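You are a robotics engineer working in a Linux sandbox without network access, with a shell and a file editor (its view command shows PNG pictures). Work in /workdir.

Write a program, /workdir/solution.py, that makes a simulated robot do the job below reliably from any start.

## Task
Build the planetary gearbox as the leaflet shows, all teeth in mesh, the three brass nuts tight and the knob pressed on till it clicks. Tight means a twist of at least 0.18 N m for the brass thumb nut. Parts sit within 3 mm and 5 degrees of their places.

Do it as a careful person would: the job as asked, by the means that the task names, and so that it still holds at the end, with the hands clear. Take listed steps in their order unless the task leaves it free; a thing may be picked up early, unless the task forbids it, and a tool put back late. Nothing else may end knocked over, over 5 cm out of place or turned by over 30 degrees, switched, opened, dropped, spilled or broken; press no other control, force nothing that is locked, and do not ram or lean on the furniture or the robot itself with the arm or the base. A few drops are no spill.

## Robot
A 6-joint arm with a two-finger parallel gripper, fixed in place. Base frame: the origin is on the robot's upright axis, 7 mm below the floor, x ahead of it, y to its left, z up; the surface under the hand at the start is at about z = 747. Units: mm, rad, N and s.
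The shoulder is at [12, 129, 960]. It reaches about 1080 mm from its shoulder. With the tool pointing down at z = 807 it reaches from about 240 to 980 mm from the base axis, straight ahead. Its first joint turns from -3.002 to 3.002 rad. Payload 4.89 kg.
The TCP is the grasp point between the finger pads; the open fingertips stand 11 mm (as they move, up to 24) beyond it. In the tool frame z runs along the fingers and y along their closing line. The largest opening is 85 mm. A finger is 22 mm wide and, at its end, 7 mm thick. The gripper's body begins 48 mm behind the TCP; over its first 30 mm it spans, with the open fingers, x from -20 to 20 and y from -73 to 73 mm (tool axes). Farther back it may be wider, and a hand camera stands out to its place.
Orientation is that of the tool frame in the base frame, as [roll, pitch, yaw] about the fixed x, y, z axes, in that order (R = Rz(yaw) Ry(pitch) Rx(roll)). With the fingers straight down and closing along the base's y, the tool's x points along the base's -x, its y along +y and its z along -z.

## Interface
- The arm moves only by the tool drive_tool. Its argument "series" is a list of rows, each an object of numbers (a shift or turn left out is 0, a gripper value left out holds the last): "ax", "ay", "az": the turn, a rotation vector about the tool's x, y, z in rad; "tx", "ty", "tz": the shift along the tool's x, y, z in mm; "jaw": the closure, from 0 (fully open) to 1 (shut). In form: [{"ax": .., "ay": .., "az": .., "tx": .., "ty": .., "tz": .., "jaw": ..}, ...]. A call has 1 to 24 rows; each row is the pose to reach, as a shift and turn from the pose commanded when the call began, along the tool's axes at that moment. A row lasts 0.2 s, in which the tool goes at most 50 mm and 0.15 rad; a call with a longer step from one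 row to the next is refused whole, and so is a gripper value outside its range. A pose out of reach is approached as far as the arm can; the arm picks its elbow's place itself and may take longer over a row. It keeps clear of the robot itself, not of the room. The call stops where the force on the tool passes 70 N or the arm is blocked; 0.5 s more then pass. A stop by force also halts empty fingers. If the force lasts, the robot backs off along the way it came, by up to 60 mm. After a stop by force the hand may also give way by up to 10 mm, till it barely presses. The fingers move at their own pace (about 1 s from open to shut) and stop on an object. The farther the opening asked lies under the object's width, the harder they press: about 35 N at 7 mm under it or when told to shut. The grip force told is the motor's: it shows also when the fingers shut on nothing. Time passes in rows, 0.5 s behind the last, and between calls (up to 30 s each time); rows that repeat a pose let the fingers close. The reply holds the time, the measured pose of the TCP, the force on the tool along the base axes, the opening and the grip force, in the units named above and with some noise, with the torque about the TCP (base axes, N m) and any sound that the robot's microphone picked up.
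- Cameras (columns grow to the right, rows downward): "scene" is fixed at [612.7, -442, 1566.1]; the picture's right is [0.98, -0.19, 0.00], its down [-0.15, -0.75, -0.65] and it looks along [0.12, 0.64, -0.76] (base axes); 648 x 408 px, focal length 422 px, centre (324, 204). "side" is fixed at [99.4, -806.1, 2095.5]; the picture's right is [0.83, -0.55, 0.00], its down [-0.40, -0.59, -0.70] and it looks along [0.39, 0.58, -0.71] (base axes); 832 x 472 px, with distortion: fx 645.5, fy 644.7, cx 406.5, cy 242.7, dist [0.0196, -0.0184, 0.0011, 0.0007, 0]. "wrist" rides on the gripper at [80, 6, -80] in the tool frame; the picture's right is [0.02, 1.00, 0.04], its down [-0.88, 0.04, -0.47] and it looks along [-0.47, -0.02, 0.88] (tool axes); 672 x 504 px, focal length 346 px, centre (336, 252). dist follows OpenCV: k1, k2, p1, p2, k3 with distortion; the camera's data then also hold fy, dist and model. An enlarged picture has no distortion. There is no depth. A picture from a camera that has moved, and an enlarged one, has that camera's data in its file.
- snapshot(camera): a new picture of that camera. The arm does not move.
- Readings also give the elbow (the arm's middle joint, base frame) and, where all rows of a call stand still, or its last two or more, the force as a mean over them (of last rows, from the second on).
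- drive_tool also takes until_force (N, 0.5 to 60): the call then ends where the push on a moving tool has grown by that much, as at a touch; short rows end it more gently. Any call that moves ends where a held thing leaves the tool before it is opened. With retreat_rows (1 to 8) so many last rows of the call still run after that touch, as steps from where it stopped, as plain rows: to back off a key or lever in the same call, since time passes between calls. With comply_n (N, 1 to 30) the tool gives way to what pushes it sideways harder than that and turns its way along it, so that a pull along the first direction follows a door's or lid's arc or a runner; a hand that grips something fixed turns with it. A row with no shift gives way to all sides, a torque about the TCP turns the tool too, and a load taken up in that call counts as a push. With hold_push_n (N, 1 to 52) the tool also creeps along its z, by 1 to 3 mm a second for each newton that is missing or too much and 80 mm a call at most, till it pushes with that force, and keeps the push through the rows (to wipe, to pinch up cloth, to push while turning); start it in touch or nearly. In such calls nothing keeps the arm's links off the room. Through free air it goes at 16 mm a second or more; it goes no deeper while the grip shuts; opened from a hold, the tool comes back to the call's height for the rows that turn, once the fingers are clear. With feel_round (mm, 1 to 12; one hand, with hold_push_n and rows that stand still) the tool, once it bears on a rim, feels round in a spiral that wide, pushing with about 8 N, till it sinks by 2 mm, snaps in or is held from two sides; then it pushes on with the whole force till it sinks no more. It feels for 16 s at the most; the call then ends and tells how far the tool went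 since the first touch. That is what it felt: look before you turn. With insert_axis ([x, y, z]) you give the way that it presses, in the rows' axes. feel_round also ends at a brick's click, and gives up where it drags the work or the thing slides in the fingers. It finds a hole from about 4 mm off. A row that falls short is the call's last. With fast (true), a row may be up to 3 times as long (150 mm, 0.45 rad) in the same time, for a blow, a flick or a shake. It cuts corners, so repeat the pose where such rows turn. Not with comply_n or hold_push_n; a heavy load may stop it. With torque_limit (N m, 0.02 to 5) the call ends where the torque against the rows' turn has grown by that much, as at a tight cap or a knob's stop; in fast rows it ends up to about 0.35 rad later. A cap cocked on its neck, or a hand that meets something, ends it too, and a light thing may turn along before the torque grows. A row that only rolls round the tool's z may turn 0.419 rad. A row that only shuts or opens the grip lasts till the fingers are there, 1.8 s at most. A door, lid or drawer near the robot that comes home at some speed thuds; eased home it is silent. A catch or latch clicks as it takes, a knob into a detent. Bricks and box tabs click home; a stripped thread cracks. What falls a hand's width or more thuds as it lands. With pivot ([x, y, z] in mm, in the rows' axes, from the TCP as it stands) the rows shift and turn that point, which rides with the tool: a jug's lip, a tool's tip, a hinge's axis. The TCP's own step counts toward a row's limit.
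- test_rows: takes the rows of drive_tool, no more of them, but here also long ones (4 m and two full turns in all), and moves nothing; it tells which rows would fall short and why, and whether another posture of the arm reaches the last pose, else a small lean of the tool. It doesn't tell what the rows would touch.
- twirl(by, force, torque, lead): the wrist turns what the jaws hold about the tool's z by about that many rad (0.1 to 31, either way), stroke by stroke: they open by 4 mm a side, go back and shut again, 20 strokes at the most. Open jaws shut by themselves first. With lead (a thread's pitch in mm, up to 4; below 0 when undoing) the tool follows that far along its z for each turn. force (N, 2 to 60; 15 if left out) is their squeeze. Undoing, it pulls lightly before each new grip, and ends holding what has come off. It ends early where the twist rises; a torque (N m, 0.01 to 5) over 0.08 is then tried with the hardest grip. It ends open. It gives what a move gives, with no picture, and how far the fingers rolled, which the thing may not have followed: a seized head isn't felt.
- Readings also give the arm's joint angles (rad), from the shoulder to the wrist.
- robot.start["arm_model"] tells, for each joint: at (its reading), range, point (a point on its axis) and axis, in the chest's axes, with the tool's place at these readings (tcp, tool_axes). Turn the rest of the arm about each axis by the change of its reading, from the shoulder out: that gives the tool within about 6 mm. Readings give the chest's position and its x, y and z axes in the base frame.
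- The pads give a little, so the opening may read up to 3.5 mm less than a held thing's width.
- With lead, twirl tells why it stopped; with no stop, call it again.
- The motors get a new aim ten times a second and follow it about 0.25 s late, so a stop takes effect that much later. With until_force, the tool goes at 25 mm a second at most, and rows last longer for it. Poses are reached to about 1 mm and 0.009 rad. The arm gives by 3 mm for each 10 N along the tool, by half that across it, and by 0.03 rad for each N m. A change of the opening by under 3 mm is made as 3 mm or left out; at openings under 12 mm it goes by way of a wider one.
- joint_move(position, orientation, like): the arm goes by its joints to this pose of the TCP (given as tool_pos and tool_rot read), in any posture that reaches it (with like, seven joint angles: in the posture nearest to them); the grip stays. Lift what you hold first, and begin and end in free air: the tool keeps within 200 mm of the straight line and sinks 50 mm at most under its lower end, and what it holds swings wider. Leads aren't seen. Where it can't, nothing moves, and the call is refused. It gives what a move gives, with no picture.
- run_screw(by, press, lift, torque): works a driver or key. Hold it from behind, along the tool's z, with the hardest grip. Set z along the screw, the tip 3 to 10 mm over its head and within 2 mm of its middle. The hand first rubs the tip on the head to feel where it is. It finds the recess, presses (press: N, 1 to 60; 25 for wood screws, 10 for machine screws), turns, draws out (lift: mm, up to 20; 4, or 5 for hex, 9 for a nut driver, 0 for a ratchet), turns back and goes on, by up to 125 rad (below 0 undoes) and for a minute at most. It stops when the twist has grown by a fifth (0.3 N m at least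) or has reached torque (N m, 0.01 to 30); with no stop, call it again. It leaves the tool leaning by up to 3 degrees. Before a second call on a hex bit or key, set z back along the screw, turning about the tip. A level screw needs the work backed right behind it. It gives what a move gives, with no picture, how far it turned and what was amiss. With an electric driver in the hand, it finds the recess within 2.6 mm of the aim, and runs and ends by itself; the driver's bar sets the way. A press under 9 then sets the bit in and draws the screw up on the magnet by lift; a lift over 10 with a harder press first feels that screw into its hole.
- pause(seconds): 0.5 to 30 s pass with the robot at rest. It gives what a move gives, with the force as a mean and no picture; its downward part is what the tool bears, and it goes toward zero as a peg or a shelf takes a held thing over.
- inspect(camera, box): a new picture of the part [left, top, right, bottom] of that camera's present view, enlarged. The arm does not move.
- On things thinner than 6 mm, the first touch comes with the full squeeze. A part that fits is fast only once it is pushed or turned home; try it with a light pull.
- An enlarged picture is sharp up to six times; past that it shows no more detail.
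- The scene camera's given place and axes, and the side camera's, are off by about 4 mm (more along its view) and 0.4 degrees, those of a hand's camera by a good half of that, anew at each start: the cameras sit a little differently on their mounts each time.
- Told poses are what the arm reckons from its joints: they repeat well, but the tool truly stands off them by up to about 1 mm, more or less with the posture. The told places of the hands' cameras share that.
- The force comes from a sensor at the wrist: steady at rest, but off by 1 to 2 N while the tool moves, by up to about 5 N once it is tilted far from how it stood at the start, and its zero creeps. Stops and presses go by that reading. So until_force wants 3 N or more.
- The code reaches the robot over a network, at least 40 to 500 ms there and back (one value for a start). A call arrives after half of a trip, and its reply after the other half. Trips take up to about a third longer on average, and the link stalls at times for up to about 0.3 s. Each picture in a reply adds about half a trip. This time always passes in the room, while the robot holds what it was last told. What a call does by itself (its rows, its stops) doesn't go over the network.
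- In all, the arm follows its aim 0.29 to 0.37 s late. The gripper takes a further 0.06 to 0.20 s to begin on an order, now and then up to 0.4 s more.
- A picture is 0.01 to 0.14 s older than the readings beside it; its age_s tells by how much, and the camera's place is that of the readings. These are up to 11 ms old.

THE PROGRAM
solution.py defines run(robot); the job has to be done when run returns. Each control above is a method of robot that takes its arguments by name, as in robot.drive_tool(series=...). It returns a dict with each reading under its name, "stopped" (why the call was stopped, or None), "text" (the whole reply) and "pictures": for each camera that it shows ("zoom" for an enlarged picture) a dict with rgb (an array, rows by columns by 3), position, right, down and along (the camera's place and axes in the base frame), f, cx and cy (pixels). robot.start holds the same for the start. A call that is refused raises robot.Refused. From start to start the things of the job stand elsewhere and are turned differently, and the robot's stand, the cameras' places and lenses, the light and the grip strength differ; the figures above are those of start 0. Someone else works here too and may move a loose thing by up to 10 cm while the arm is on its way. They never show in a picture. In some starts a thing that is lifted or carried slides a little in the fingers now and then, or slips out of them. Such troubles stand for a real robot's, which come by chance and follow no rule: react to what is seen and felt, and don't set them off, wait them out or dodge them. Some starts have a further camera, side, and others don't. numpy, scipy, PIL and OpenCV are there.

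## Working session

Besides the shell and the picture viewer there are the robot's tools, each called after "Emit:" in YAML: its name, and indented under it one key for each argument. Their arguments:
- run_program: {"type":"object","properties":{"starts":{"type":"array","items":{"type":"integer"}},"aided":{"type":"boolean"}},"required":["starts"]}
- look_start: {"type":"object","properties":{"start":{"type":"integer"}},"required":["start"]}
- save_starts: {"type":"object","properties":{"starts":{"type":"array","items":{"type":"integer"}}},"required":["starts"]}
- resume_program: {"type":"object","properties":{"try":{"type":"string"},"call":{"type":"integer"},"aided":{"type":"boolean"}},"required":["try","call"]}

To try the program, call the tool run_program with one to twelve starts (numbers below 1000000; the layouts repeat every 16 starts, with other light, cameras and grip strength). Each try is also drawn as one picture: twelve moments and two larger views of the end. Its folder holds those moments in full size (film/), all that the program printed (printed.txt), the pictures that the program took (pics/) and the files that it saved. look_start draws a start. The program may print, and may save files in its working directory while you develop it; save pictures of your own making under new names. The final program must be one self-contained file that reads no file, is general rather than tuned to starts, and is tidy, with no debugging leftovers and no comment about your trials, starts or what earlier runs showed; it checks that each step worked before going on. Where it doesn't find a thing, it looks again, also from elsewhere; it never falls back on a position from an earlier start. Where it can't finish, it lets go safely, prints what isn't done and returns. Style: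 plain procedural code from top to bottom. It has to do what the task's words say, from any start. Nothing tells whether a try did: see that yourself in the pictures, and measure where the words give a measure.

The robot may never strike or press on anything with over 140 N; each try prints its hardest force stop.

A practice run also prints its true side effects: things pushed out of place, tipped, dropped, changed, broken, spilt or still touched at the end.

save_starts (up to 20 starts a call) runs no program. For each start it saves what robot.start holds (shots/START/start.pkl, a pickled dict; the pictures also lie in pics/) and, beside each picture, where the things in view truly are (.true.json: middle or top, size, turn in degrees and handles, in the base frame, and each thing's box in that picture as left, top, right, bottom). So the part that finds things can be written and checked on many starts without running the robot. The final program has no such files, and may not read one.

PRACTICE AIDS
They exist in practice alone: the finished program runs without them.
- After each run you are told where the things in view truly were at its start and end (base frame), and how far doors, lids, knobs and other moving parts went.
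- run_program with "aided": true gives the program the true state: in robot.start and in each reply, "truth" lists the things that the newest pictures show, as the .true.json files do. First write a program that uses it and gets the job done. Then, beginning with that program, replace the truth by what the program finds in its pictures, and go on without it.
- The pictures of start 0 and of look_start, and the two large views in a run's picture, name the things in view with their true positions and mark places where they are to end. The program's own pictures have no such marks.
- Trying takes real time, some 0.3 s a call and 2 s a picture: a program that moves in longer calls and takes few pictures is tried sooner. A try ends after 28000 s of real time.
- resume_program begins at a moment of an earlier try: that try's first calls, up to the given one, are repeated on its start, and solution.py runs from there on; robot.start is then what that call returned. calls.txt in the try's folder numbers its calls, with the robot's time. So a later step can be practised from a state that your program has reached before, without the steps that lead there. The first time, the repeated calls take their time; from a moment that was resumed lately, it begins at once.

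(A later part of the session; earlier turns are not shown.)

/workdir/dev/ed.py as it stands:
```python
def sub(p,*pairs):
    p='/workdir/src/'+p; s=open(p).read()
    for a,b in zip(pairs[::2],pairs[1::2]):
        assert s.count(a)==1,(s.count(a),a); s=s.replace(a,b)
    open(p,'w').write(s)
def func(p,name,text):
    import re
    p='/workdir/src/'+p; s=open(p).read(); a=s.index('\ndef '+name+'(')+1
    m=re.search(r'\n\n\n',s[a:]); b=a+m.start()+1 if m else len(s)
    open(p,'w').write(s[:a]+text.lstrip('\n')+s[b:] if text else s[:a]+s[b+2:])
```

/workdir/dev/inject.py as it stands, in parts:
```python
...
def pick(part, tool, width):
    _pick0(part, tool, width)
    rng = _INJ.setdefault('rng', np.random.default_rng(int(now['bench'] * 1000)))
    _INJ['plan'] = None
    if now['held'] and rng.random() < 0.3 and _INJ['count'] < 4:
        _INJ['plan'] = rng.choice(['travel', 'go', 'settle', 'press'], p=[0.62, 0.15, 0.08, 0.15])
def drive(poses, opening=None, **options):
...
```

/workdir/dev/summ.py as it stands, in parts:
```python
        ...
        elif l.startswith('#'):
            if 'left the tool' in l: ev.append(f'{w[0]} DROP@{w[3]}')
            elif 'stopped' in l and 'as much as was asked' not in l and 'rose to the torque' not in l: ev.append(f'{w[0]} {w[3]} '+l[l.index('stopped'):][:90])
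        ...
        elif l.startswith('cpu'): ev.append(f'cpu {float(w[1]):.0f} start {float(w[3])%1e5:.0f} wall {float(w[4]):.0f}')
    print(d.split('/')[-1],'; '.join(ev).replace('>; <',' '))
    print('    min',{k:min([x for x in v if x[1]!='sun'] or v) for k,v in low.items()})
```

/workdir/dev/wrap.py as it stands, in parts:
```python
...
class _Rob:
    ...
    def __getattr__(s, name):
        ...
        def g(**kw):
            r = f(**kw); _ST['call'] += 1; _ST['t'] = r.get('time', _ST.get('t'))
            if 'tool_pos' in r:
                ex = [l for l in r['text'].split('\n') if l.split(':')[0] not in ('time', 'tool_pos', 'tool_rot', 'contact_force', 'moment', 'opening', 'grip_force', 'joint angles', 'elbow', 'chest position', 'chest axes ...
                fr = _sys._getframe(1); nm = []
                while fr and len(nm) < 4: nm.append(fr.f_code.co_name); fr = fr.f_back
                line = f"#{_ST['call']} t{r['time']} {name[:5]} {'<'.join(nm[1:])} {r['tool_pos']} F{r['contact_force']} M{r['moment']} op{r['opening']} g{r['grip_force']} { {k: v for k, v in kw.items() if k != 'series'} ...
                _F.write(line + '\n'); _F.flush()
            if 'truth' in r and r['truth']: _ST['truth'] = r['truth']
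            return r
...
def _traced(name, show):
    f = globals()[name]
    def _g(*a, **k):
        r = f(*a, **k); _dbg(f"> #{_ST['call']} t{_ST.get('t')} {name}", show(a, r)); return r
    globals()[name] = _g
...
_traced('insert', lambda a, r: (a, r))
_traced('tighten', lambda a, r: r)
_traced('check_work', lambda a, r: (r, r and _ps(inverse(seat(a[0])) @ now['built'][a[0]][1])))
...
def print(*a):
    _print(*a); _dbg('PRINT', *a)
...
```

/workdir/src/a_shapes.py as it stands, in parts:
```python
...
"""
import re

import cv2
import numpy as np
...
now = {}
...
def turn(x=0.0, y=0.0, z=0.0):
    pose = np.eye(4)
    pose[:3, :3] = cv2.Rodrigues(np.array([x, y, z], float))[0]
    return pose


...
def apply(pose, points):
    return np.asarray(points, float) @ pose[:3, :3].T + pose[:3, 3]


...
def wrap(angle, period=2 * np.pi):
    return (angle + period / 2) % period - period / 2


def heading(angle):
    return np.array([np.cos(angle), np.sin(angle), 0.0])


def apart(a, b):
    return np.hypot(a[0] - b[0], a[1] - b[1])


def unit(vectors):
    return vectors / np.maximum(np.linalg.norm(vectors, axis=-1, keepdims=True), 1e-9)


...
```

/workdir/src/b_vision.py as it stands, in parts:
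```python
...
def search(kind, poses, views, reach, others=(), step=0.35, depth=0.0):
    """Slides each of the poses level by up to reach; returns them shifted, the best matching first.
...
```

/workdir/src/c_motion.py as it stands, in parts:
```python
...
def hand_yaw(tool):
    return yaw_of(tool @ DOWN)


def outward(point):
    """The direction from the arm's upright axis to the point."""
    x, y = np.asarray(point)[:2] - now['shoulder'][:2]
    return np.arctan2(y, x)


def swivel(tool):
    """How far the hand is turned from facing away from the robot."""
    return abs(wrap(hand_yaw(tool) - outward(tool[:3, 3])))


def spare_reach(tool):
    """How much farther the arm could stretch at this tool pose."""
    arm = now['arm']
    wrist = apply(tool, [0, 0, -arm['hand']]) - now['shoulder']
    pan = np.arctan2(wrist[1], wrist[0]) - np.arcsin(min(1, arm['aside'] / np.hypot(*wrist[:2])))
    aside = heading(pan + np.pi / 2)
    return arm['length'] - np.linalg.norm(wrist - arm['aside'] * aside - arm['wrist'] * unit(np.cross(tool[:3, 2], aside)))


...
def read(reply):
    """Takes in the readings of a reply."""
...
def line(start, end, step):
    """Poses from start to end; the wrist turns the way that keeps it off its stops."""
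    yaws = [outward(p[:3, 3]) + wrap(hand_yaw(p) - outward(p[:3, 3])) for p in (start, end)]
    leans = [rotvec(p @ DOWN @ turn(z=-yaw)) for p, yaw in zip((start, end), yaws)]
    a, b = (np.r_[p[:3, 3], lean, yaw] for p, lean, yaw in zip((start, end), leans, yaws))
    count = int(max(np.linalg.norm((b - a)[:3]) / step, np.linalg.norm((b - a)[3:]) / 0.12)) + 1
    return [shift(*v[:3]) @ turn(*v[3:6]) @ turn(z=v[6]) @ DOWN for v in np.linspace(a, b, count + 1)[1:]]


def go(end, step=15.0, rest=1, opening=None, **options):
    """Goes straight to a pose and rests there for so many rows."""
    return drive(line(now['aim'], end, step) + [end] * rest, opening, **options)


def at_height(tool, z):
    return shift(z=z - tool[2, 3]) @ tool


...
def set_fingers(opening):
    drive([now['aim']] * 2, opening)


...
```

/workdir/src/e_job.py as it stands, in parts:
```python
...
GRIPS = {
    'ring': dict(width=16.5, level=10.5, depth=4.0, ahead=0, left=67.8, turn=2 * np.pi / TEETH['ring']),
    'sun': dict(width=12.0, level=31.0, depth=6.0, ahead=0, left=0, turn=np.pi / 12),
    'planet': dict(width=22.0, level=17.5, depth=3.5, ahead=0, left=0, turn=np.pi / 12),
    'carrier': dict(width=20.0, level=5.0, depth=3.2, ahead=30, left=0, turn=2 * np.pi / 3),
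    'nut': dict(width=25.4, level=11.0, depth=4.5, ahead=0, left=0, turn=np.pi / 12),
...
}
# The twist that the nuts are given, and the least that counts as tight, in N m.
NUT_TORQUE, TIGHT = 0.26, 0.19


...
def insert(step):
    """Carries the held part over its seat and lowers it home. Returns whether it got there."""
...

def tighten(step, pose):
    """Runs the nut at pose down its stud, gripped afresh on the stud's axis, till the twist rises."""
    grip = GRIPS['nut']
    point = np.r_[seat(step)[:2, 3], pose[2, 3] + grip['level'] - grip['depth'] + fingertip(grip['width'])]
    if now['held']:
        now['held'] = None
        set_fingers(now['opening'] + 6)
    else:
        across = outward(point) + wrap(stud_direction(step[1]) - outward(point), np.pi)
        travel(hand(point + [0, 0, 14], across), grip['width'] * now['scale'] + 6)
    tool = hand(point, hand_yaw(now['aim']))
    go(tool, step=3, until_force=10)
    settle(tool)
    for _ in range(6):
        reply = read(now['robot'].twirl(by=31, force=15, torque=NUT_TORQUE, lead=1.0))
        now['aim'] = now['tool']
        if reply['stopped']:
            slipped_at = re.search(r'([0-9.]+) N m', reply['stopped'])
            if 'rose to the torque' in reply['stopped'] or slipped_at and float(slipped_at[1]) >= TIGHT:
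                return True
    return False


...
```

View /workdir/runs/013_start7/film.png

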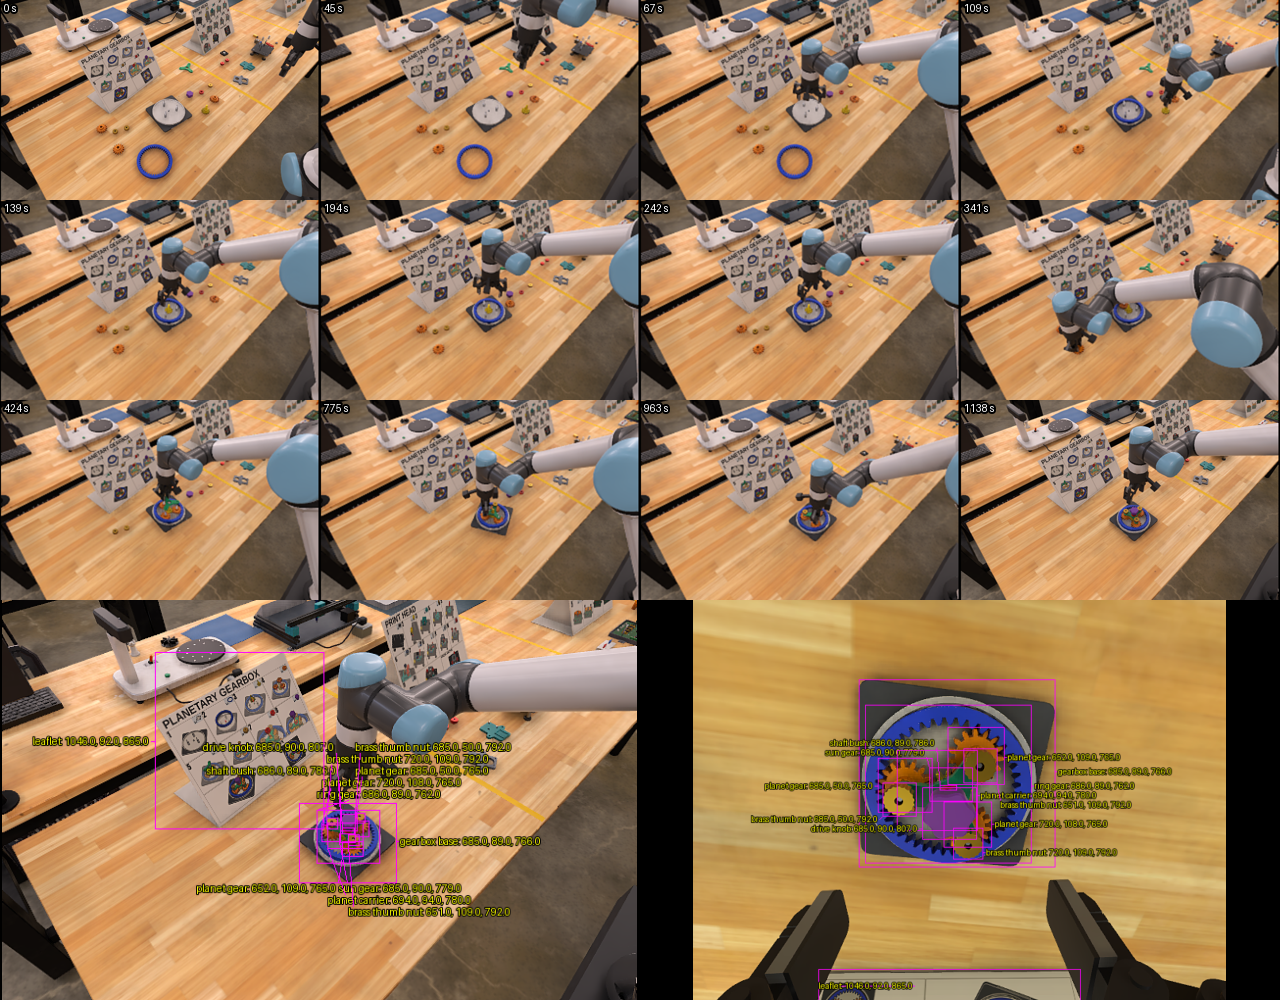

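```bash
cd /workdir && for d in runs/013* runs/011* runs/010* runs/008*; do echo -n "$(basename $d): "; grep " twirl " $d/trace.txt | sed -E 's/.*fingers rolled: ([0-9.-]+) \| strokes: ([0-9]+)(.*)/\1(\2)\3/; s/ \| stopped: the twist at the wrist rose to the torque.*/T;/' | tr '\n' ' '; grep -m1 "set_fingers<pick" $d/trace.txt | grep -o " g[0-9.]*"; done; grep " twirl " runs/013_start7/trace.txt | tail -1
```

```text
013_start0: 18.5(7) 15.708(6) 7.121(5)T; 18.5(7) 15.708(6) 7.121(5)T; 18.5(7) 15.708(6) 7.121(5)T;  g35.0
013_start1: 18.326(7) 14.678(7)T; 18.5(7) 14.678(7)T; 18.5(7) 14.678(7)T;  g52.9
013_start10: 18.5(7) 15.708(6) 5.306(4)T; 18.675(7) 15.708(6) 4.869(4)T; 18.5(7) 15.708(6) 5.603(4)T;  g59.9
013_start12: 17.279(7) 15.708(6) 1.798(3)T; 19.373(7) 14.731(7)T; 18.675(7) 15.708(6) 0.489(2)T;  g63.0
013_start2: 18.5(7) 15.708(6) 7.069(5)T; 17.453(7) 15.708(6) 8.395(5)T; 18.85(7) 15.708(6) 6.702(5)T;  g44.8
013_start3: 19.199(7) 15.708(6) 7.505(5)T; 18.675(7) 15.708(6) 8.395(5)T; 18.326(7) 15.708(6) 8.412(5)T;  g44.0
013_start52: 20.071(7) 15.708(6) 8.447(5)T; 18.675(7) 15.533(6) 10.332(6)T; 18.675(7) 15.708(6) 9.809(6)T;  g49.1
013_start53: 18.151(7) 13.422(8)T; 18.675(7) 13.945(8) 0.0(2)T; 18.5(7) 13.526(7)T;  g29.8
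013_start6: 18.5(7) 15.708(6) 2.199(3)T; 18.151(7) 15.708(6) 3.246(4)T; 18.85(7) 15.708(6) 2.199(3)T;  g54.4
013_start62: 18.5(7) 13.387(7)T; 18.5(7) 13.404(7)T; 18.326(7) 13.491(7)T;  g89.2
013_start7: 18.5(7) 14.731(7)T; 17.802(7) 15.708(7) 0.279(2)T; 18.5(7) 14.713(7)T;  g66.3
013_start9: 18.5(7) 12.601(7)T; 18.326(7) 13.073(7)T; 18.85(7) 11.641(6)T;  g50.1
011_start49: 18.326(7) 14.678(7)T; 18.5(7) 14.678(7)T; 18.5(7) 14.678(7)T;  g89.8
011_start50: 18.5(7) 15.708(6) 7.138(5)T; 18.151(7) 15.708(6) 7.575(5)T; 18.85(7) 15.708(6) 7.138(5)T;  g63.6
011_start51: 19.199(7) 15.708(6) 7.54(5)T; 18.675(7) 15.708(6) 8.273(5)T; 18.326(7) 15.708(6) 8.43(5)T;  g65.6
011_start52: 19.199(7) 15.708(6) 9.442(6)T;  g49.1
011_start53:  g29.7
011_start54: 18.85(7) 15.708(6) 2.199(3)T; 18.151(7) 15.708(6) 3.159(4)T; 18.85(7) 15.708(6) 2.199(3)T;  g71.5
011_start55: 18.5(7) 14.731(7)T; 18.675(7) 14.294(7)T; 18.675(7) 14.731(7)T;  g49.1
011_start57: 18.326(7) 12.898(7)T; 18.326(7) 12.898(7)T; 18.85(7) 11.554(6)T;  g64.8
011_start58: 18.5(7) 15.708(6) 5.323(4)T; 18.675(7) 15.708(6) 4.887(4)T; 18.675(7) 15.708(6) 4.869(4)T;  g93.5
011_start59: 18.675(7) 15.708(6) 5.306(4)T; 18.151(7) 15.708(6) 6.388(5)T; 18.5(7) 15.708(6) 5.306(4)T;  g54.9
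011_start62: 011_start63: 17.977(7) 15.708(6) 10.42(9) 5.079(6)T; 18.675(7) 15.708(6) 6.685(6)T; 18.5(7) 15.708(6) 7.138(6)T;  g30.3
010_start32: 17.802(7) 15.708(6) 7.941(6)T; 18.5(7) 15.708(6) 7.138(5)T; 18.5(7) 15.708(6) 7.138(5)T;  g46.8
010_start33: 010_start34: 18.85(7) 15.708(6) 6.789(5)T; 18.151(7) 15.708(6) 7.592(5)T;  g85.9
010_start40: 19.024(7) 13.823(7)T; 18.675(7) 14.364(7)T; 18.675(7) 14.277(7)T;  g92.5
010_start41: 010_start44: 18.151(7) 15.708(6) 6.301(7) | stopped: it turns too hard, or the strokes slip, at about 0.25 N m  g30.0
008_start1: 008_start10: 008_start12: 008_start13: 008_start3: 008_start9: #382 t1038.8 twirl _g<mount<_g [651.0, 108.8, 816.0] F[0.8, 0.1, 0.6] M[-0.02, 0.15, -0.02] op35.5 g0.1 {'by': 31, 'force': 15, 'torque': 0.26, 'lead': 1.0} mean force: [0.67, 0.03, 0.62] | fingers rolled: 14.713 | strokes: 7 | stopped: the twist at the wrist rose to the torque asked for
```

```bash
cd /workdir
cat > solution.py <<'E'
def show(tag, r):
    print(tag, r['time'], r['tool_pos'], r['tool_rot'][2], r['contact_force'], r['moment'], r['opening'], r['grip_force'], r.get('fingers rolled'), r['stopped'], [l for l in r['text'].split('\n') if 'heard' in l or 'mean' in l])
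def run(robot):
    for _ in range(4):
        r = robot.twirl(by=31, force=15, torque=0.08, lead=1.0); show('twirl', r)
        if r['stopped']: break
    print(r['text'])
    show('grip', robot.drive_tool(series=[dict(jaw=1), {}]))
    show('push', robot.drive_tool(series=[{}] * 5, hold_push_n=12))
    for k in range(14):
        r = robot.drive_tool(series=[dict(az=0.02), dict(az=0.04), dict(az=0.04)], hold_push_n=12); show('turn', r)
        if abs(r['moment'][2]) > 0.3: break
    print(r['text'])
    show('pause', robot.pause(seconds=2))
    show('open', robot.drive_tool(series=[dict(jaw=0.6), {}]))
    show('up', robot.drive_tool(series=[dict(tz=-20), dict(tz=-40)]))
E
```

```text
(no output)
```

Emit:
resume_program:
  try: "013_start7"
  call: 319

```text
start 7: the program ran to its end; ended at 794 s after 16 calls; force stops 0; side effects: none; picture: runs/014_start7/film.png
truly, at the start (base frame, mm): gearbox base middle [733.0, 73.0, 766.0], turned -100.0 degrees; ring gear middle [597.0, 301.0, 744.0], turned -147.0 degrees; sun gear middle [610.0, -66.0, 762.0], turned 120.0 degrees; planet gear middle [887.0, 365.0, 748.0], turned 66.0 degrees; planet gear middle [746.0, 374.0, 748.0], turned 130.0 degrees; planet gear middle [627.0, -166.0, 748.0], turned 14.0 degrees; planet carrier middle [903.0, -255.0, 741.0], turned -39.0 degrees; shaft bush middle [704.0, -154.0, 744.0], turned 2.0 degrees; brass thumb nut middle [701.0, -231.0, 745.0], turned -98.0 degrees; brass thumb nut middle [826.0, 331.0, 745.0], turned -107.0 degrees; brass thumb nut middle [805.0, 282.0, 745.0], turned -162.0 degrees; drive knob middle [735.0, -91.0, 750.0], turned 1.0 degrees; extruder cover middle [607.0, -400.0, 744.0], turned -67.0 degrees
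truly, at the end (base frame, mm): gearbox base middle [730.0, 75.0, 766.0], turned -108.0 degrees; ring gear middle [730.0, 75.0, 762.0], turned 159.0 degrees; sun gear middle [730.0, 75.0, 779.0], turned 113.0 degrees; planet gear middle [701.0, 49.0, 765.0], turned 93.0 degrees; planet gear middle [722.0, 113.0, 765.0], turned 21.0 degrees; planet gear middle [768.0, 62.0, 765.0], turned -3.0 degrees; planet carrier middle [728.0, 85.0, 780.0], turned 12.0 degrees; shaft bush middle [704.0, -154.0, 744.0], turned 2.0 degrees; brass thumb nut middle [701.0, -231.0, 745.0], turned -98.0 degrees; brass thumb nut middle [722.0, 113.0, 792.0], turned 83.0 degrees; brass thumb nut middle [767.0, 62.0, 792.0], turned 71.0 degrees; drive knob middle [735.0, -91.0, 750.0], turned 1.0 degrees; leaflet middle [1046.0, 92.0, 865.0], turned -85.0 degrees
the twist at the wrist rose to the torque asked for ['mean force: [0.57, 0.14, 0.77]']
time: 772.0
tool_pos: [720.3, 112.5, 815.0]
tool_rot: [-3.128, 0.002, 1.995]
contact_force: [0.9, 0.2, 0.6]
mean force: [0.57, 0.14, 0.77]
moment: [-0.04, 0.16, 0.02]
opening: 36.0
grip_force: 0.0
joint angles: [-0.03, 0.637, 0.0, 1.606, 2.229, 1.578, 1.117]
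elbow: [313.0, -0.8, 1302.1]
chest position: [-0.1, 0.1, 959.9]
chest axes: [[1.0, 0.0, 0.0], [0.0, 1.0, 0.0], [0.0, 0.0, 1.0]]
fingers rolled: 14.731
strokes: 7
stopped: the twist at the wrist rose to the torque asked for
grip 773.7 [720.1, 112.5, 815.1] 1.996 [-1.9, 0.5, 0.5] [0.04, -0.6, 0.07] 24.0 66.7 None None ['mean force: [0.49, 0.19, 1.4]']
push 775.5 [721.0, 112.8, 815.0] 1.995 [-1.2, 0.2, 13.4] [-0.11, 0.86, -0.06] 24.0 66.8 None None ['mean force: [-0.87, 0.45, 9.47]']
turn 776.9 [721.2, 112.7, 815.0] 1.962 [-3.6, 1.7, 16.1] [0.12, 0.55, 0.09] 24.0 66.6 None None []
turn 778.2 [721.2, 112.8, 814.9] 1.92 [-2.3, 0.4, 15.2] [-0.33, 0.92, 0.12] 24.0 66.9 None None []
turn 779.6 [721.0, 112.8, 814.9] 1.883 [-3.3, 0.5, 15.0] [0.1, -0.35, 0.14] 24.0 66.7 None None []
turn 781.0 [721.3, 112.6, 814.8] 1.845 [-2.5, -0.2, 15.6] [0.07, 0.72, 0.13] 24.0 67.1 None None []
turn 782.6 [721.2, 113.0, 814.7] 1.803 [1.4, 2.3, 7.6] [-0.11, -0.49, 0.24] 24.0 66.7 None None []
turn 784.0 [721.3, 112.8, 814.6] 1.763 [2.8, 0.6, 13.3] [-0.18, 0.83, 0.1] 24.0 67.0 None None []
turn 785.3 [721.0, 112.8, 814.5] 1.724 [3.7, 1.1, 8.5] [-0.27, 0.42, 0.17] 24.0 66.8 None None []
turn 786.7 [721.3, 112.8, 814.6] 1.681 [3.3, 0.6, 11.3] [-0.1, 0.58, 0.13] 24.0 66.1 None None []
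turn 788.1 [721.4, 112.8, 814.5] 1.648 [0.5, 1.7, 8.8] [0.13, -0.68, 0.36] 24.0 66.6 None None []
time: 788.1
tool_pos: [721.4, 112.8, 814.5]
tool_rot: [-3.133, 0.007, 1.648]
contact_force: [0.5, 1.7, 8.8]
moment: [0.13, -0.68, 0.36]
opening: 24.0
grip_force: 66.6
joint angles: [-0.03, 0.639, 0.0, 1.606, 2.236, 1.578, 1.466]
elbow: [313.1, 0.2, 1301.1]
joints allow a turn about the tool's z of: [1.571, -4.538]
chest position: [-0.4, 0.1, 959.9]
chest axes: [[1.0, 0.0, 0.0003], [0.0, 1.0, 0.0], [-0.0003, 0.0, 1.0]]
pause 790.7 [721.3, 112.5, 814.2] 1.637 [2.9, 0.4, 10.5] [-0.24, 0.27, -0.04] 24.0 66.5 None None ['mean force: [-0.25, 1.48, 12.76]']
open 793.1 [721.3, 112.6, 814.2] 1.637 [0.5, 0.1, 0.9] [-0.02, 0.08, 0.01] 33.6 0.1 None None ['mean force: [0.37, 0.37, 0.8]']
up 794.3 [720.7, 113.1, 848.9] 1.637 [0.6, 0.3, 0.5] [-0.04, 0.11, 0.01] 33.6 0.0 None None []
```

```bash
cd /workdir && cat > solution.py <<'E'
import numpy as np
def run(robot):
    def show(tag, r):
        T = robot.snapshot(camera='wrist')['truth']
        b = [t for t in T if t['name'] == 'gearbox base'][0]
        n = min([t for t in T if t['name'] == 'brass thumb nut'], key=lambda t: np.hypot(*(np.array(t['centre']) - r['tool_pos'])[:2]))
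        if tag == 'up': print(n)
        print(tag, f"z{r['tool_pos'][2]} yaw{np.degrees(r['tool_rot'][2]):.1f} base{b['yaw']} rel{n['yaw']-b['yaw']:.1f} Fz{r['contact_force'][2]}", r['moment'], r['grip_force'], r.get('fingers rolled', ''), r['stopped'] or '', *[l for l in r['text'].split('\n') if 'heard' in l])
        return r
    a = show('twirl', robot.twirl(by=31, force=15, torque=0.08, lead=1.0))['fingers rolled']
    show('twirl', robot.twirl(by=31.7 - a, force=15, torque=0.08, lead=1.0))
    show('grip', robot.drive_tool(series=[dict(jaw=1 - 22 / 85), {}]))
    show('push', robot.drive_tool(series=[{}] * 5, hold_push_n=8))
    step = 0.06
    for k in range(26):
        r = show('turn', robot.drive_tool(series=[dict(az=step / 2), dict(az=step), dict(az=step)], hold_push_n=8))
        if abs(r['moment'][2]) > 0.06: step = 0.03
        if abs(r['moment'][2]) > 0.36: break
    show('open', robot.drive_tool(series=[dict(jaw=0.6), {}]))
    show('up', robot.drive_tool(series=[dict(tz=-20), dict(tz=-40)]))
E
```

```text
(no output)
```

Emit:
resume_program:
  try: "013_start7"
  call: 319
  aided: true

```text
start 7: the program ran to its end; ended at 813 s after 64 calls; force stops 0; side effects: none; picture: runs/015_start7/film.png
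truly, at the start (base frame, mm): gearbox base middle [733.0, 73.0, 766.0], turned -100.0 degrees; ring gear middle [597.0, 301.0, 744.0], turned -147.0 degrees; sun gear middle [610.0, -66.0, 762.0], turned 120.0 degrees; planet gear middle [887.0, 365.0, 748.0], turned 66.0 degrees; planet gear middle [746.0, 374.0, 748.0], turned 130.0 degrees; planet gear middle [627.0, -166.0, 748.0], turned 14.0 degrees; planet carrier middle [903.0, -255.0, 741.0], turned -39.0 degrees; shaft bush middle [704.0, -154.0, 744.0], turned 2.0 degrees; brass thumb nut middle [701.0, -231.0, 745.0], turned -98.0 degrees; brass thumb nut middle [826.0, 331.0, 745.0], turned -107.0 degrees; brass thumb nut middle [805.0, 282.0, 745.0], turned -162.0 degrees; drive knob middle [735.0, -91.0, 750.0], turned 1.0 degrees; extruder cover middle [607.0, -400.0, 744.0], turned -67.0 degrees
truly, at the end (base frame, mm): gearbox base middle [733.0, 76.0, 766.0], turned -103.0 degrees; ring gear middle [733.0, 77.0, 762.0], turned 164.0 degrees; sun gear middle [733.0, 76.0, 779.0], turned 118.0 degrees; planet gear middle [706.0, 48.0, 765.0], turned 98.0 degrees; planet gear middle [722.0, 114.0, 765.0], turned 26.0 degrees; planet gear middle [772.0, 68.0, 765.0], turned 2.0 degrees; planet carrier middle [730.0, 86.0, 780.0], turned 17.0 degrees; shaft bush middle [704.0, -154.0, 744.0], turned 2.0 degrees; brass thumb nut middle [701.0, -231.0, 745.0], turned -98.0 degrees; brass thumb nut middle [721.0, 114.0, 792.0], turned 101.0 degrees; brass thumb nut middle [771.0, 67.0, 792.0], turned 76.0 degrees; drive knob middle [735.0, -91.0, 750.0], turned 1.0 degrees; leaflet middle [1046.0, 92.0, 865.0], turned -85.0 degrees
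twirl z817.2 yaw31.7 base-103.0 rel2.0 Fz0.8 [0.0, 0.11, 0.01] 0.1 17.802 
twirl z814.6 yaw135.4 base-103.0 rel-75.0 Fz0.6 [-0.06, 0.05, 0.01] 0.1 13.893 
grip z814.6 yaw135.4 base-103.0 rel-75.0 Fz0.7 [-0.06, 0.11, 0.01] 18.5  
push z814.6 yaw135.4 base-103.0 rel-75.0 Fz7.4 [0.02, 0.13, 0.0] 18.8  
turn z814.6 yaw132.0 base-103.0 rel281.0 Fz7.4 [-0.06, 0.18, 0.03] 18.6  
turn z814.6 yaw128.5 base-103.0 rel278.0 Fz7.6 [-0.1, 0.22, 0.05] 18.8  
turn z814.6 yaw125.4 base-103.0 rel275.0 Fz7.2 [-0.03, 0.2, 0.03] 18.7  
turn z814.6 yaw121.8 base-103.0 rel271.0 Fz7.6 [-0.12, 0.21, 0.04] 18.5  
turn z814.6 yaw118.3 base-103.0 rel267.0 Fz7.4 [-0.03, 0.19, 0.02] 18.8  
turn z814.6 yaw115.0 base-103.0 rel264.0 Fz7.7 [-0.1, 0.09, 0.03] 18.3  
turn z814.5 yaw111.5 base-103.0 rel261.0 Fz7.4 [-0.07, 0.14, 0.02] 18.6  
turn z814.5 yaw108.1 base-103.0 rel257.0 Fz7.3 [0.0, 0.06, 0.03] 18.5  
turn z814.5 yaw104.8 base-103.0 rel254.0 Fz7.9 [-0.04, 0.12, 0.02] 18.3  
turn z814.5 yaw101.3 base-103.0 rel250.0 Fz7.5 [-0.04, 0.11, 0.03] 18.4  
turn z814.5 yaw97.5 base-103.0 rel247.0 Fz6.9 [-0.05, 0.2, 0.01] 18.5  
turn z814.5 yaw94.2 base-103.0 rel243.0 Fz9.6 [-0.09, 0.08, 0.02] 18.9  
turn z814.5 yaw90.7 base-103.0 rel240.0 Fz7.9 [-0.02, 0.07, 0.04] 18.7  
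turn z814.5 yaw87.3 base-103.0 rel236.0 Fz7.2 [-0.04, 0.19, 0.02] 18.7  
turn z814.5 yaw84.0 base-103.0 rel233.0 Fz7.4 [-0.01, 0.14, 0.04] 18.4  
turn z814.4 yaw80.5 base-103.0 rel229.0 Fz7.0 [0.01, 0.18, 0.03] 19.1  
turn z814.4 yaw77.0 base-103.0 rel226.0 Fz7.4 [0.01, 0.17, 0.02] 19.0  
turn z814.4 yaw73.7 base-103.0 rel223.0 Fz7.6 [-0.06, 0.15, 0.03] 18.4  
turn z814.4 yaw70.2 base-103.0 rel219.0 Fz7.6 [-0.03, 0.18, 0.04] 18.5  
turn z814.4 yaw67.0 base-103.0 rel216.0 Fz9.3 [-0.04, 0.22, 0.05] 18.7  
turn z814.4 yaw63.5 base-103.0 rel212.0 Fz6.3 [0.04, 0.18, 0.07] 18.7  
turn z814.4 yaw61.7 base-103.0 rel211.0 Fz6.4 [-0.02, 0.05, 0.07] 18.5  
turn z814.4 yaw59.9 base-103.0 rel209.0 Fz6.6 [0.07, 0.26, 0.11] 19.3  
turn z814.4 yaw58.3 base-103.0 rel207.0 Fz9.1 [-0.06, 0.0, 0.11] 18.5  
turn z814.4 yaw56.7 base-103.0 rel206.0 Fz7.2 [-0.01, 0.28, 0.15] 18.6  
turn z814.3 yaw54.8 base-103.0 rel204.0 Fz6.7 [0.06, 0.18, 0.16] 18.6  
open z814.5 yaw54.8 base-103.0 rel204.0 Fz0.8 [0.0, 0.09, -0.01] 0.0  
{'name': 'brass thumb nut', 'centre': [721.0, 114.0, 792.0], 'size': [24.0, 24.0, 16.0], 'yaw': 101.0, 'tilt': 0, 'foot_top_z': [784.0, 800.0]}
up z851.1 yaw54.8 base-103.0 rel204.0 Fz0.6 [-0.01, 0.17, 0.0] 0.0
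```

```bash
cd /workdir
cat > solution.py <<'E'
import numpy as np
def run(robot):
    def show(tag, r):
        T = robot.snapshot(camera='wrist')['truth']
        b = [t for t in T if t['name'] == 'gearbox base'][0]
        n = min([t for t in T if t['name'] == 'brass thumb nut'], key=lambda t: np.hypot(*(np.array(t['centre']) - r['tool_pos'])[:2]))
        print(tag, f"z{r['tool_pos'][2]} yaw{np.degrees(r['tool_rot'][2]):.1f} base{b['yaw']} rel{(n['yaw']-b['yaw'])%360:.1f} Fz{r['contact_force'][2]}", r['moment'], r['grip_force'], r.get('fingers rolled', ''), r['stopped'] or '', *[l for l in r['text'].split('\n') if 'heard' in l])
        return r
    for _ in range(3):
        if show('twirl', robot.twirl(by=31, force=15, torque=0.08, lead=1.0))['stopped']: break
    for sq in (2, 3.5, 5):
        show('grip', robot.drive_tool(series=[dict(jaw=1 - (24 - sq) / 85), {}]))
        show('push', robot.drive_tool(series=[{}] * 4, hold_push_n=8))
        show('turn', robot.drive_tool(series=[dict(az=0.02 * k) for k in range(1, 21)], hold_push_n=8, torque_limit=0.26))
        show('open', robot.drive_tool(series=[dict(jaw=0.6), {}]))
    show('up', robot.drive_tool(series=[dict(tz=-20), dict(tz=-40)]))
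E
```

```text
(no output)
```

Emit:
resume_program:
  try: "013_start7"
  call: 319
  aided: true

```text
start 7: the program ran to its end; ended at 798 s after 30 calls; force stops 0; side effects: none; picture: runs/016_start7/film.png
truly, at the start (base frame, mm): gearbox base middle [733.0, 73.0, 766.0], turned -100.0 degrees; ring gear middle [597.0, 301.0, 744.0], turned -147.0 degrees; sun gear middle [610.0, -66.0, 762.0], turned 120.0 degrees; planet gear middle [887.0, 365.0, 748.0], turned 66.0 degrees; planet gear middle [746.0, 374.0, 748.0], turned 130.0 degrees; planet gear middle [627.0, -166.0, 748.0], turned 14.0 degrees; planet carrier middle [903.0, -255.0, 741.0], turned -39.0 degrees; shaft bush middle [704.0, -154.0, 744.0], turned 2.0 degrees; brass thumb nut middle [701.0, -231.0, 745.0], turned -98.0 degrees; brass thumb nut middle [826.0, 331.0, 745.0], turned -107.0 degrees; brass thumb nut middle [805.0, 282.0, 745.0], turned -162.0 degrees; drive knob middle [735.0, -91.0, 750.0], turned 1.0 degrees; extruder cover middle [607.0, -400.0, 744.0], turned -67.0 degrees
truly, at the end (base frame, mm): gearbox base middle [733.0, 77.0, 766.0], turned -102.0 degrees; ring gear middle [733.0, 77.0, 762.0], turned 165.0 degrees; sun gear middle [733.0, 77.0, 779.0], turned 119.0 degrees; planet gear middle [707.0, 48.0, 765.0], turned 99.0 degrees; planet gear middle [721.0, 114.0, 765.0], turned 27.0 degrees; planet gear middle [772.0, 69.0, 765.0], turned 3.0 degrees; planet carrier middle [730.0, 86.0, 780.0], turned 18.0 degrees; shaft bush middle [704.0, -154.0, 744.0], turned 2.0 degrees; brass thumb nut middle [701.0, -231.0, 745.0], turned -98.0 degrees; brass thumb nut middle [721.0, 114.0, 792.0], turned 96.0 degrees; brass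 thumb nut middle [771.0, 69.0, 792.0], turned 77.0 degrees; drive knob middle [735.0, -91.0, 750.0], turned 1.0 degrees; leaflet middle [1046.0, 92.0, 865.0], turned -85.0 degrees
twirl z817.2 yaw31.7 base-103.0 rel2.0 Fz0.8 [0.0, 0.11, 0.01] 0.1 17.802 
twirl z814.5 yaw115.9 base-102.0 rel204.0 Fz1.0 [-0.05, 0.07, 0.02] 0.1 14.731 the twist at the wrist rose to the torque asked for
grip z814.6 yaw115.9 base-102.0 rel204.0 Fz1.0 [-0.2, 0.27, 0.01] 18.3  
push z814.5 yaw115.9 base-102.0 rel204.0 Fz6.5 [-0.1, 0.06, 0.01] 18.5  
turn z814.5 yaw112.2 base-102.0 rel201.0 Fz1.5 [-0.13, 0.43, -0.09] 18.5  stopped in row 4: the torque grew by the amount asked; the commanded pose is now the measured one
open z814.5 yaw112.2 base-102.0 rel201.0 Fz0.6 [0.0, 0.08, 0.01] 0.0  
grip z814.6 yaw112.2 base-102.0 rel201.0 Fz3.2 [0.0, 0.31, -0.08] 25.0  
push z814.5 yaw112.2 base-102.0 rel201.0 Fz11.5 [0.08, 0.18, -0.03] 24.9  
turn z814.5 yaw110.5 base-102.0 rel199.0 Fz1.7 [0.12, -0.23, -0.13] 25.3  stopped in row 4: the torque grew by the amount asked; the commanded pose is now the measured one
open z814.4 yaw110.6 base-102.0 rel199.0 Fz0.6 [0.0, 0.12, 0.03] 0.0  
grip z814.5 yaw110.6 base-102.0 rel199.0 Fz0.7 [0.01, -0.18, 0.09] 37.8  
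push z814.4 yaw110.6 base-102.0 rel199.0 Fz8.3 [0.17, 0.0, -0.02] 38.5  
turn z814.4 yaw108.9 base-102.0 rel198.0 Fz1.2 [0.16, -0.53, -0.22] 38.4  stopped in row 4: the torque grew by the amount asked; the commanded pose is now the measured one
open z814.4 yaw109.5 base-102.0 rel198.0 Fz0.6 [-0.01, 0.08, 0.01] 0.0  
up z854.1 yaw109.5 base-102.0 rel198.0 Fz0.3 [-0.08, 0.08, 0.0] 0.0
```

```bash
cd /workdir && cat > solution.py <<'E'
import numpy as np
def run(robot):
    def show(tag, r, n=0):
        M = [r['moment'][2]] + [robot.pause(seconds=0.5)['moment'][2] for _ in range(n)]
        T = robot.snapshot(camera='wrist')['truth']
        b = [t for t in T if t['name'] == 'gearbox base'][0]
        n = min([t for t in T if t['name'] == 'brass thumb nut'], key=lambda t: np.hypot(*(np.array(t['centre']) - r['tool_pos'])[:2]))
        print(tag, f"yaw{np.degrees(r['tool_rot'][2]):.1f} base{b['yaw']} rel{(n['yaw']-b['yaw'])%360:.0f} Fz{r['contact_force'][2]}", M, r['grip_force'], r.get('fingers rolled', ''), r['stopped'] or '', *[l for l in r['text'].split('\n') if 'heard' in l])
        return r
    for _ in range(3):
        if show('twirl', robot.twirl(by=31, force=15, torque=0.08, lead=1.0), 3)['stopped']: break
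    show('grip', robot.drive_tool(series=[dict(jaw=1 - 22 / 85), {}]))
    show('push', robot.drive_tool(series=[{}] * 4, hold_push_n=10), 3)
    for k in range(14):
        show('turn', robot.drive_tool(series=[dict(az=0.02), dict(az=0.04)], hold_push_n=10), 3)
    show('open', robot.drive_tool(series=[dict(jaw=0.6), {}]))
    show('up', robot.drive_tool(series=[dict(tz=-20), dict(tz=-40)]))
E
```

```text
(no output)
```

Emit:
resume_program:
  try: "013_start7"
  call: 319
  aided: true

```text
start 7: the program ran to its end; ended at 857 s after 91 calls; force stops 0; side effects: none; picture: runs/017_start7/film.png
truly, at the start (base frame, mm): gearbox base middle [733.0, 73.0, 766.0], turned -100.0 degrees; ring gear middle [597.0, 301.0, 744.0], turned -147.0 degrees; sun gear middle [610.0, -66.0, 762.0], turned 120.0 degrees; planet gear middle [887.0, 365.0, 748.0], turned 66.0 degrees; planet gear middle [746.0, 374.0, 748.0], turned 130.0 degrees; planet gear middle [627.0, -166.0, 748.0], turned 14.0 degrees; planet carrier middle [903.0, -255.0, 741.0], turned -39.0 degrees; shaft bush middle [704.0, -154.0, 744.0], turned 2.0 degrees; brass thumb nut middle [701.0, -231.0, 745.0], turned -98.0 degrees; brass thumb nut middle [826.0, 331.0, 745.0], turned -107.0 degrees; brass thumb nut middle [805.0, 282.0, 745.0], turned -162.0 degrees; drive knob middle [735.0, -91.0, 750.0], turned 1.0 degrees; extruder cover middle [607.0, -400.0, 744.0], turned -67.0 degrees
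truly, at the end (base frame, mm): gearbox base middle [732.0, 76.0, 766.0], turned -102.0 degrees; ring gear middle [733.0, 77.0, 762.0], turned 164.0 degrees; sun gear middle [732.0, 76.0, 779.0], turned 119.0 degrees; planet gear middle [706.0, 47.0, 765.0], turned 99.0 degrees; planet gear middle [721.0, 114.0, 765.0], turned 27.0 degrees; planet gear middle [771.0, 68.0, 765.0], turned 3.0 degrees; planet carrier middle [729.0, 86.0, 780.0], turned 18.0 degrees; shaft bush middle [704.0, -154.0, 744.0], turned 2.0 degrees; brass thumb nut middle [701.0, -231.0, 745.0], turned -98.0 degrees; brass thumb nut middle [720.0, 114.0, 792.0], turned 92.0 degrees; brass thumb nut middle [771.0, 68.0, 792.0], turned 77.0 degrees; drive knob middle [735.0, -91.0, 750.0], turned 1.0 degrees; leaflet middle [1046.0, 92.0, 865.0], turned -85.0 degrees
twirl yaw31.7 base-103.0 rel2 Fz0.8 [0.01, 0.01, 0.01, 0.01] 0.1 17.802 
twirl yaw115.3 base-102.0 rel204 Fz0.7 [0.0, 0.0, 0.0, 0.0] 0.1 14.731 the twist at the wrist rose to the torque asked for
grip yaw115.4 base-102.0 rel204 Fz0.5 [0.0] 12.1  
push yaw115.3 base-102.0 rel205 Fz9.4 [0.0, -0.01, 0.0, -0.01] 11.9  
turn yaw113.3 base-102.0 rel204 Fz9.8 [0.16, 0.12, 0.11, 0.09] 11.8  
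turn yaw111.0 base-102.0 rel202 Fz9.8 [0.19, 0.1, 0.08, 0.08] 18.7  
turn yaw108.9 base-102.0 rel201 Fz9.6 [0.22, 0.16, 0.12, 0.04] 18.9  
turn yaw106.5 base-102.0 rel199 Fz9.6 [0.29, 0.19, 0.1, 0.1] 18.9  
turn yaw104.4 base-102.0 rel198 Fz9.4 [0.28, 0.19, 0.14, 0.07] 18.4  
turn yaw101.9 base-102.0 rel197 Fz9.2 [0.32, 0.18, 0.13, 0.1] 17.9  
turn yaw99.8 base-102.0 rel197 Fz9.3 [0.27, 0.15, 0.1, 0.09] 17.8  
turn yaw97.5 base-102.0 rel196 Fz9.7 [0.28, 0.18, 0.09, 0.08] 17.2  
turn yaw95.0 base-102.0 rel195 Fz9.6 [0.24, 0.16, 0.11, 0.07] 17.2  
turn yaw92.6 base-102.0 rel195 Fz9.5 [0.25, 0.16, 0.1, 0.08] 16.7  
turn yaw90.6 base-102.0 rel195 Fz8.6 [0.25, 0.18, 0.14, 0.1] 17.1  
turn yaw88.1 base-102.0 rel195 Fz9.0 [0.21, 0.14, 0.1, 0.1] 18.1  
turn yaw86.0 base-102.0 rel194 Fz11.2 [0.26, 0.19, 0.12, 0.09] 17.8  
turn yaw83.7 base-102.0 rel194 Fz11.8 [0.29, 0.2, 0.13, 0.11] 18.4  
open yaw83.4 base-102.0 rel194 Fz0.8 [0.0] 0.0  
up yaw83.4 base-102.0 rel194 Fz0.3 [-0.01] 0.1
```

```bash
cd /workdir
cat > tmp/e.py <<'E'
import sys; sys.path.insert(0,'dev')
from ed import *
sub('e_job.py',"""# The twist that the nuts are given, and the least that counts as tight, in N m.
NUT_TORQUE, TIGHT = 0.26, 0.19
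""","""# Ways to tighten a nut, tried in turn where the pads slip: how far the fingers squeeze, and the
# twist in N m. Each is well over the 0.18 N m that counts as tight.
NIPS = (3.5, 0.3), (6, 0.28), (12, 0.25), (12, 0.22)
""","""def tighten(step, pose):
    \"\"\"Runs the nut at pose down its stud, gripped afresh on the stud's axis, till the twist rises.\"\"\"
""","""def nip(squeeze, twist):
    \"\"\"Turns the nut between the fingers, bearing down on it so that the base doesn't turn along.
    Returns whether the twist was reached.\"\"\"
    width = GRIPS['nut']['width'] * now['scale']
    set_fingers(width - squeeze)
    drive([now['aim']] * 4, hold_push_n=8)
    stopped = drive([now['aim'] @ turn(z=0.03 * row) for row in range(1, 13)], hold_push_n=8, torque_limit=twist)
    now['robot'].drive_tool(series=[])
    set_fingers(width + 9)
    return 'torque grew' in (stopped or '')


def tighten(step, pose):
    \"\"\"Runs the nut at pose down its stud, gripped afresh on the stud's axis. Returns whether it is tight.\"\"\"
""".replace("    now['robot'].drive_tool(series=[])\n",""),"""    for _ in range(6):
        reply = read(now['robot'].twirl(by=31, force=15, torque=NUT_TORQUE, lead=1.0))
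        now['aim'] = now['tool']
        if reply['stopped']:
            slipped_at = re.search(r'([0-9.]+) N m', reply['stopped'])
            if 'rose to the torque' in reply['stopped'] or slipped_at and float(slipped_at[1]) >= TIGHT:
                return True
""","""    for calls in range(6):
        snug = read(now['robot'].twirl(by=31, force=15, torque=0.08, lead=1.0))['stopped']
        now['aim'] = now['tool']
        if (snug or calls > 2) and any(nip(*way) and nip(*way) for way in NIPS):
            return True
""")
sub('a_shapes.py',"import re\n\n","")
E
python3 tmp/e.py; grep -n "re\.\(search\|match\)" src/*.py
```

```text
(no output)
```

```bash
cd /workdir && cat > tmp/e.py <<'E'
import sys; sys.path.insert(0,'dev')
from ed import *
sub('e_job.py',"def nip(squeeze, twist):","def nip(tool, squeeze, twist):",
"""    set_fingers(width - squeeze)
""","""    go(tool)
    set_fingers(width - squeeze)
""","""        now['aim'] = now['tool']
        if (snug or calls > 2) and any(nip(*way) and nip(*way) for way in NIPS):
""","""        now['aim'], tool = now['tool'], at_height(tool, now['tool'][2, 3])
        if (snug or calls > 2) and any(nip(tool, *way) and nip(tool, *way) for way in NIPS):
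""")
sub('c_motion.py',"""def swivel(tool):""","""def pan_to(point):
    \"\"\"The direction of the arm's plane when the wrist is at this point.\"\"\"
    return outward(point) - np.arcsin(min(1, now['arm']['aside'] / apart(point, now['shoulder'])))


def swivel(tool):""","""    arm = now['arm']
    wrist = apply(tool, [0, 0, -arm['hand']]) - now['shoulder']
    pan = np.arctan2(wrist[1], wrist[0]) - np.arcsin(min(1, arm['aside'] / np.hypot(*wrist[:2])))
    aside = heading(pan + np.pi / 2)
    return arm['length'] - np.linalg.norm(wrist - arm['aside'] * aside - arm['wrist'] * unit(np.cross(tool[:3, 2], aside)))
""","""    arm = now['arm']
    wrist = apply(tool, [0, 0, -arm['hand']])
    aside = heading(pan_to(wrist) + np.pi / 2)
    wrist = wrist - arm['aside'] * aside - arm['wrist'] * unit(np.cross(tool[:3, 2], aside))
    return arm['length'] - np.linalg.norm(wrist - now['shoulder'])
""","yaws = [outward(p[:3, 3]) + wrap(hand_yaw(p) - outward(p[:3, 3])) for p in (start, end)]","yaws = [pan_to(p[:3, 3]) + wrap(hand_yaw(p) - pan_to(p[:3, 3])) for p in (start, end)]")
E
python3 tmp/e.py; python3 tmp/gr.py | head -3
python3 - <<'E'
p='/workdir/dev/wrap.py'; s=open(p).read()
s=s.replace("_traced('tighten'","_traced('nip', lambda a, r: (a[1:], r))\n_traced('tighten'")
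s=s.replace("{r['tool_pos']} F","{r['tool_pos']} y{r['tool_rot'][2]} F")
open(p,'w').write(s)
p='/workdir/dev/summ.py'; s=open(p).read()
s=s.replace("""            if 'left the tool' in l""","""            if 'torque_limit' in l: ev.append('nip'+(re.search(r'in row (\\d+): the torque grew',l) or [0,'X'])[1])
            elif 'left the tool' in l""")
s=s.replace(".replace('>; <',' ')",".replace('>; <',' ').replace('; nip',' n')")
open(p,'w').write(s)
E
sed -i 's/p=\[0.62, 0.15, 0.08, 0.15\]/p=[0.85, 0.09, 0.03, 0.03]/' dev/inject.py; ./mk.sh dev/inject.py
```

```text
0 0.2s ['planet r969 sw0.09 lean12 spare10 room54', 'nut r921 sw0.00 lean4 spare22 room205']
1 0.3s ['planet r1029 sw0.04 lean28 spare7 room84', 'carrier r911 sw1.97 lean0 spare27 room69', 'bush r1002 sw0.06 lean24 spare18 room186']
2 0.0s ['knob r978 sw0.18 lean16 spare14 room133']
1539 solution.py
```

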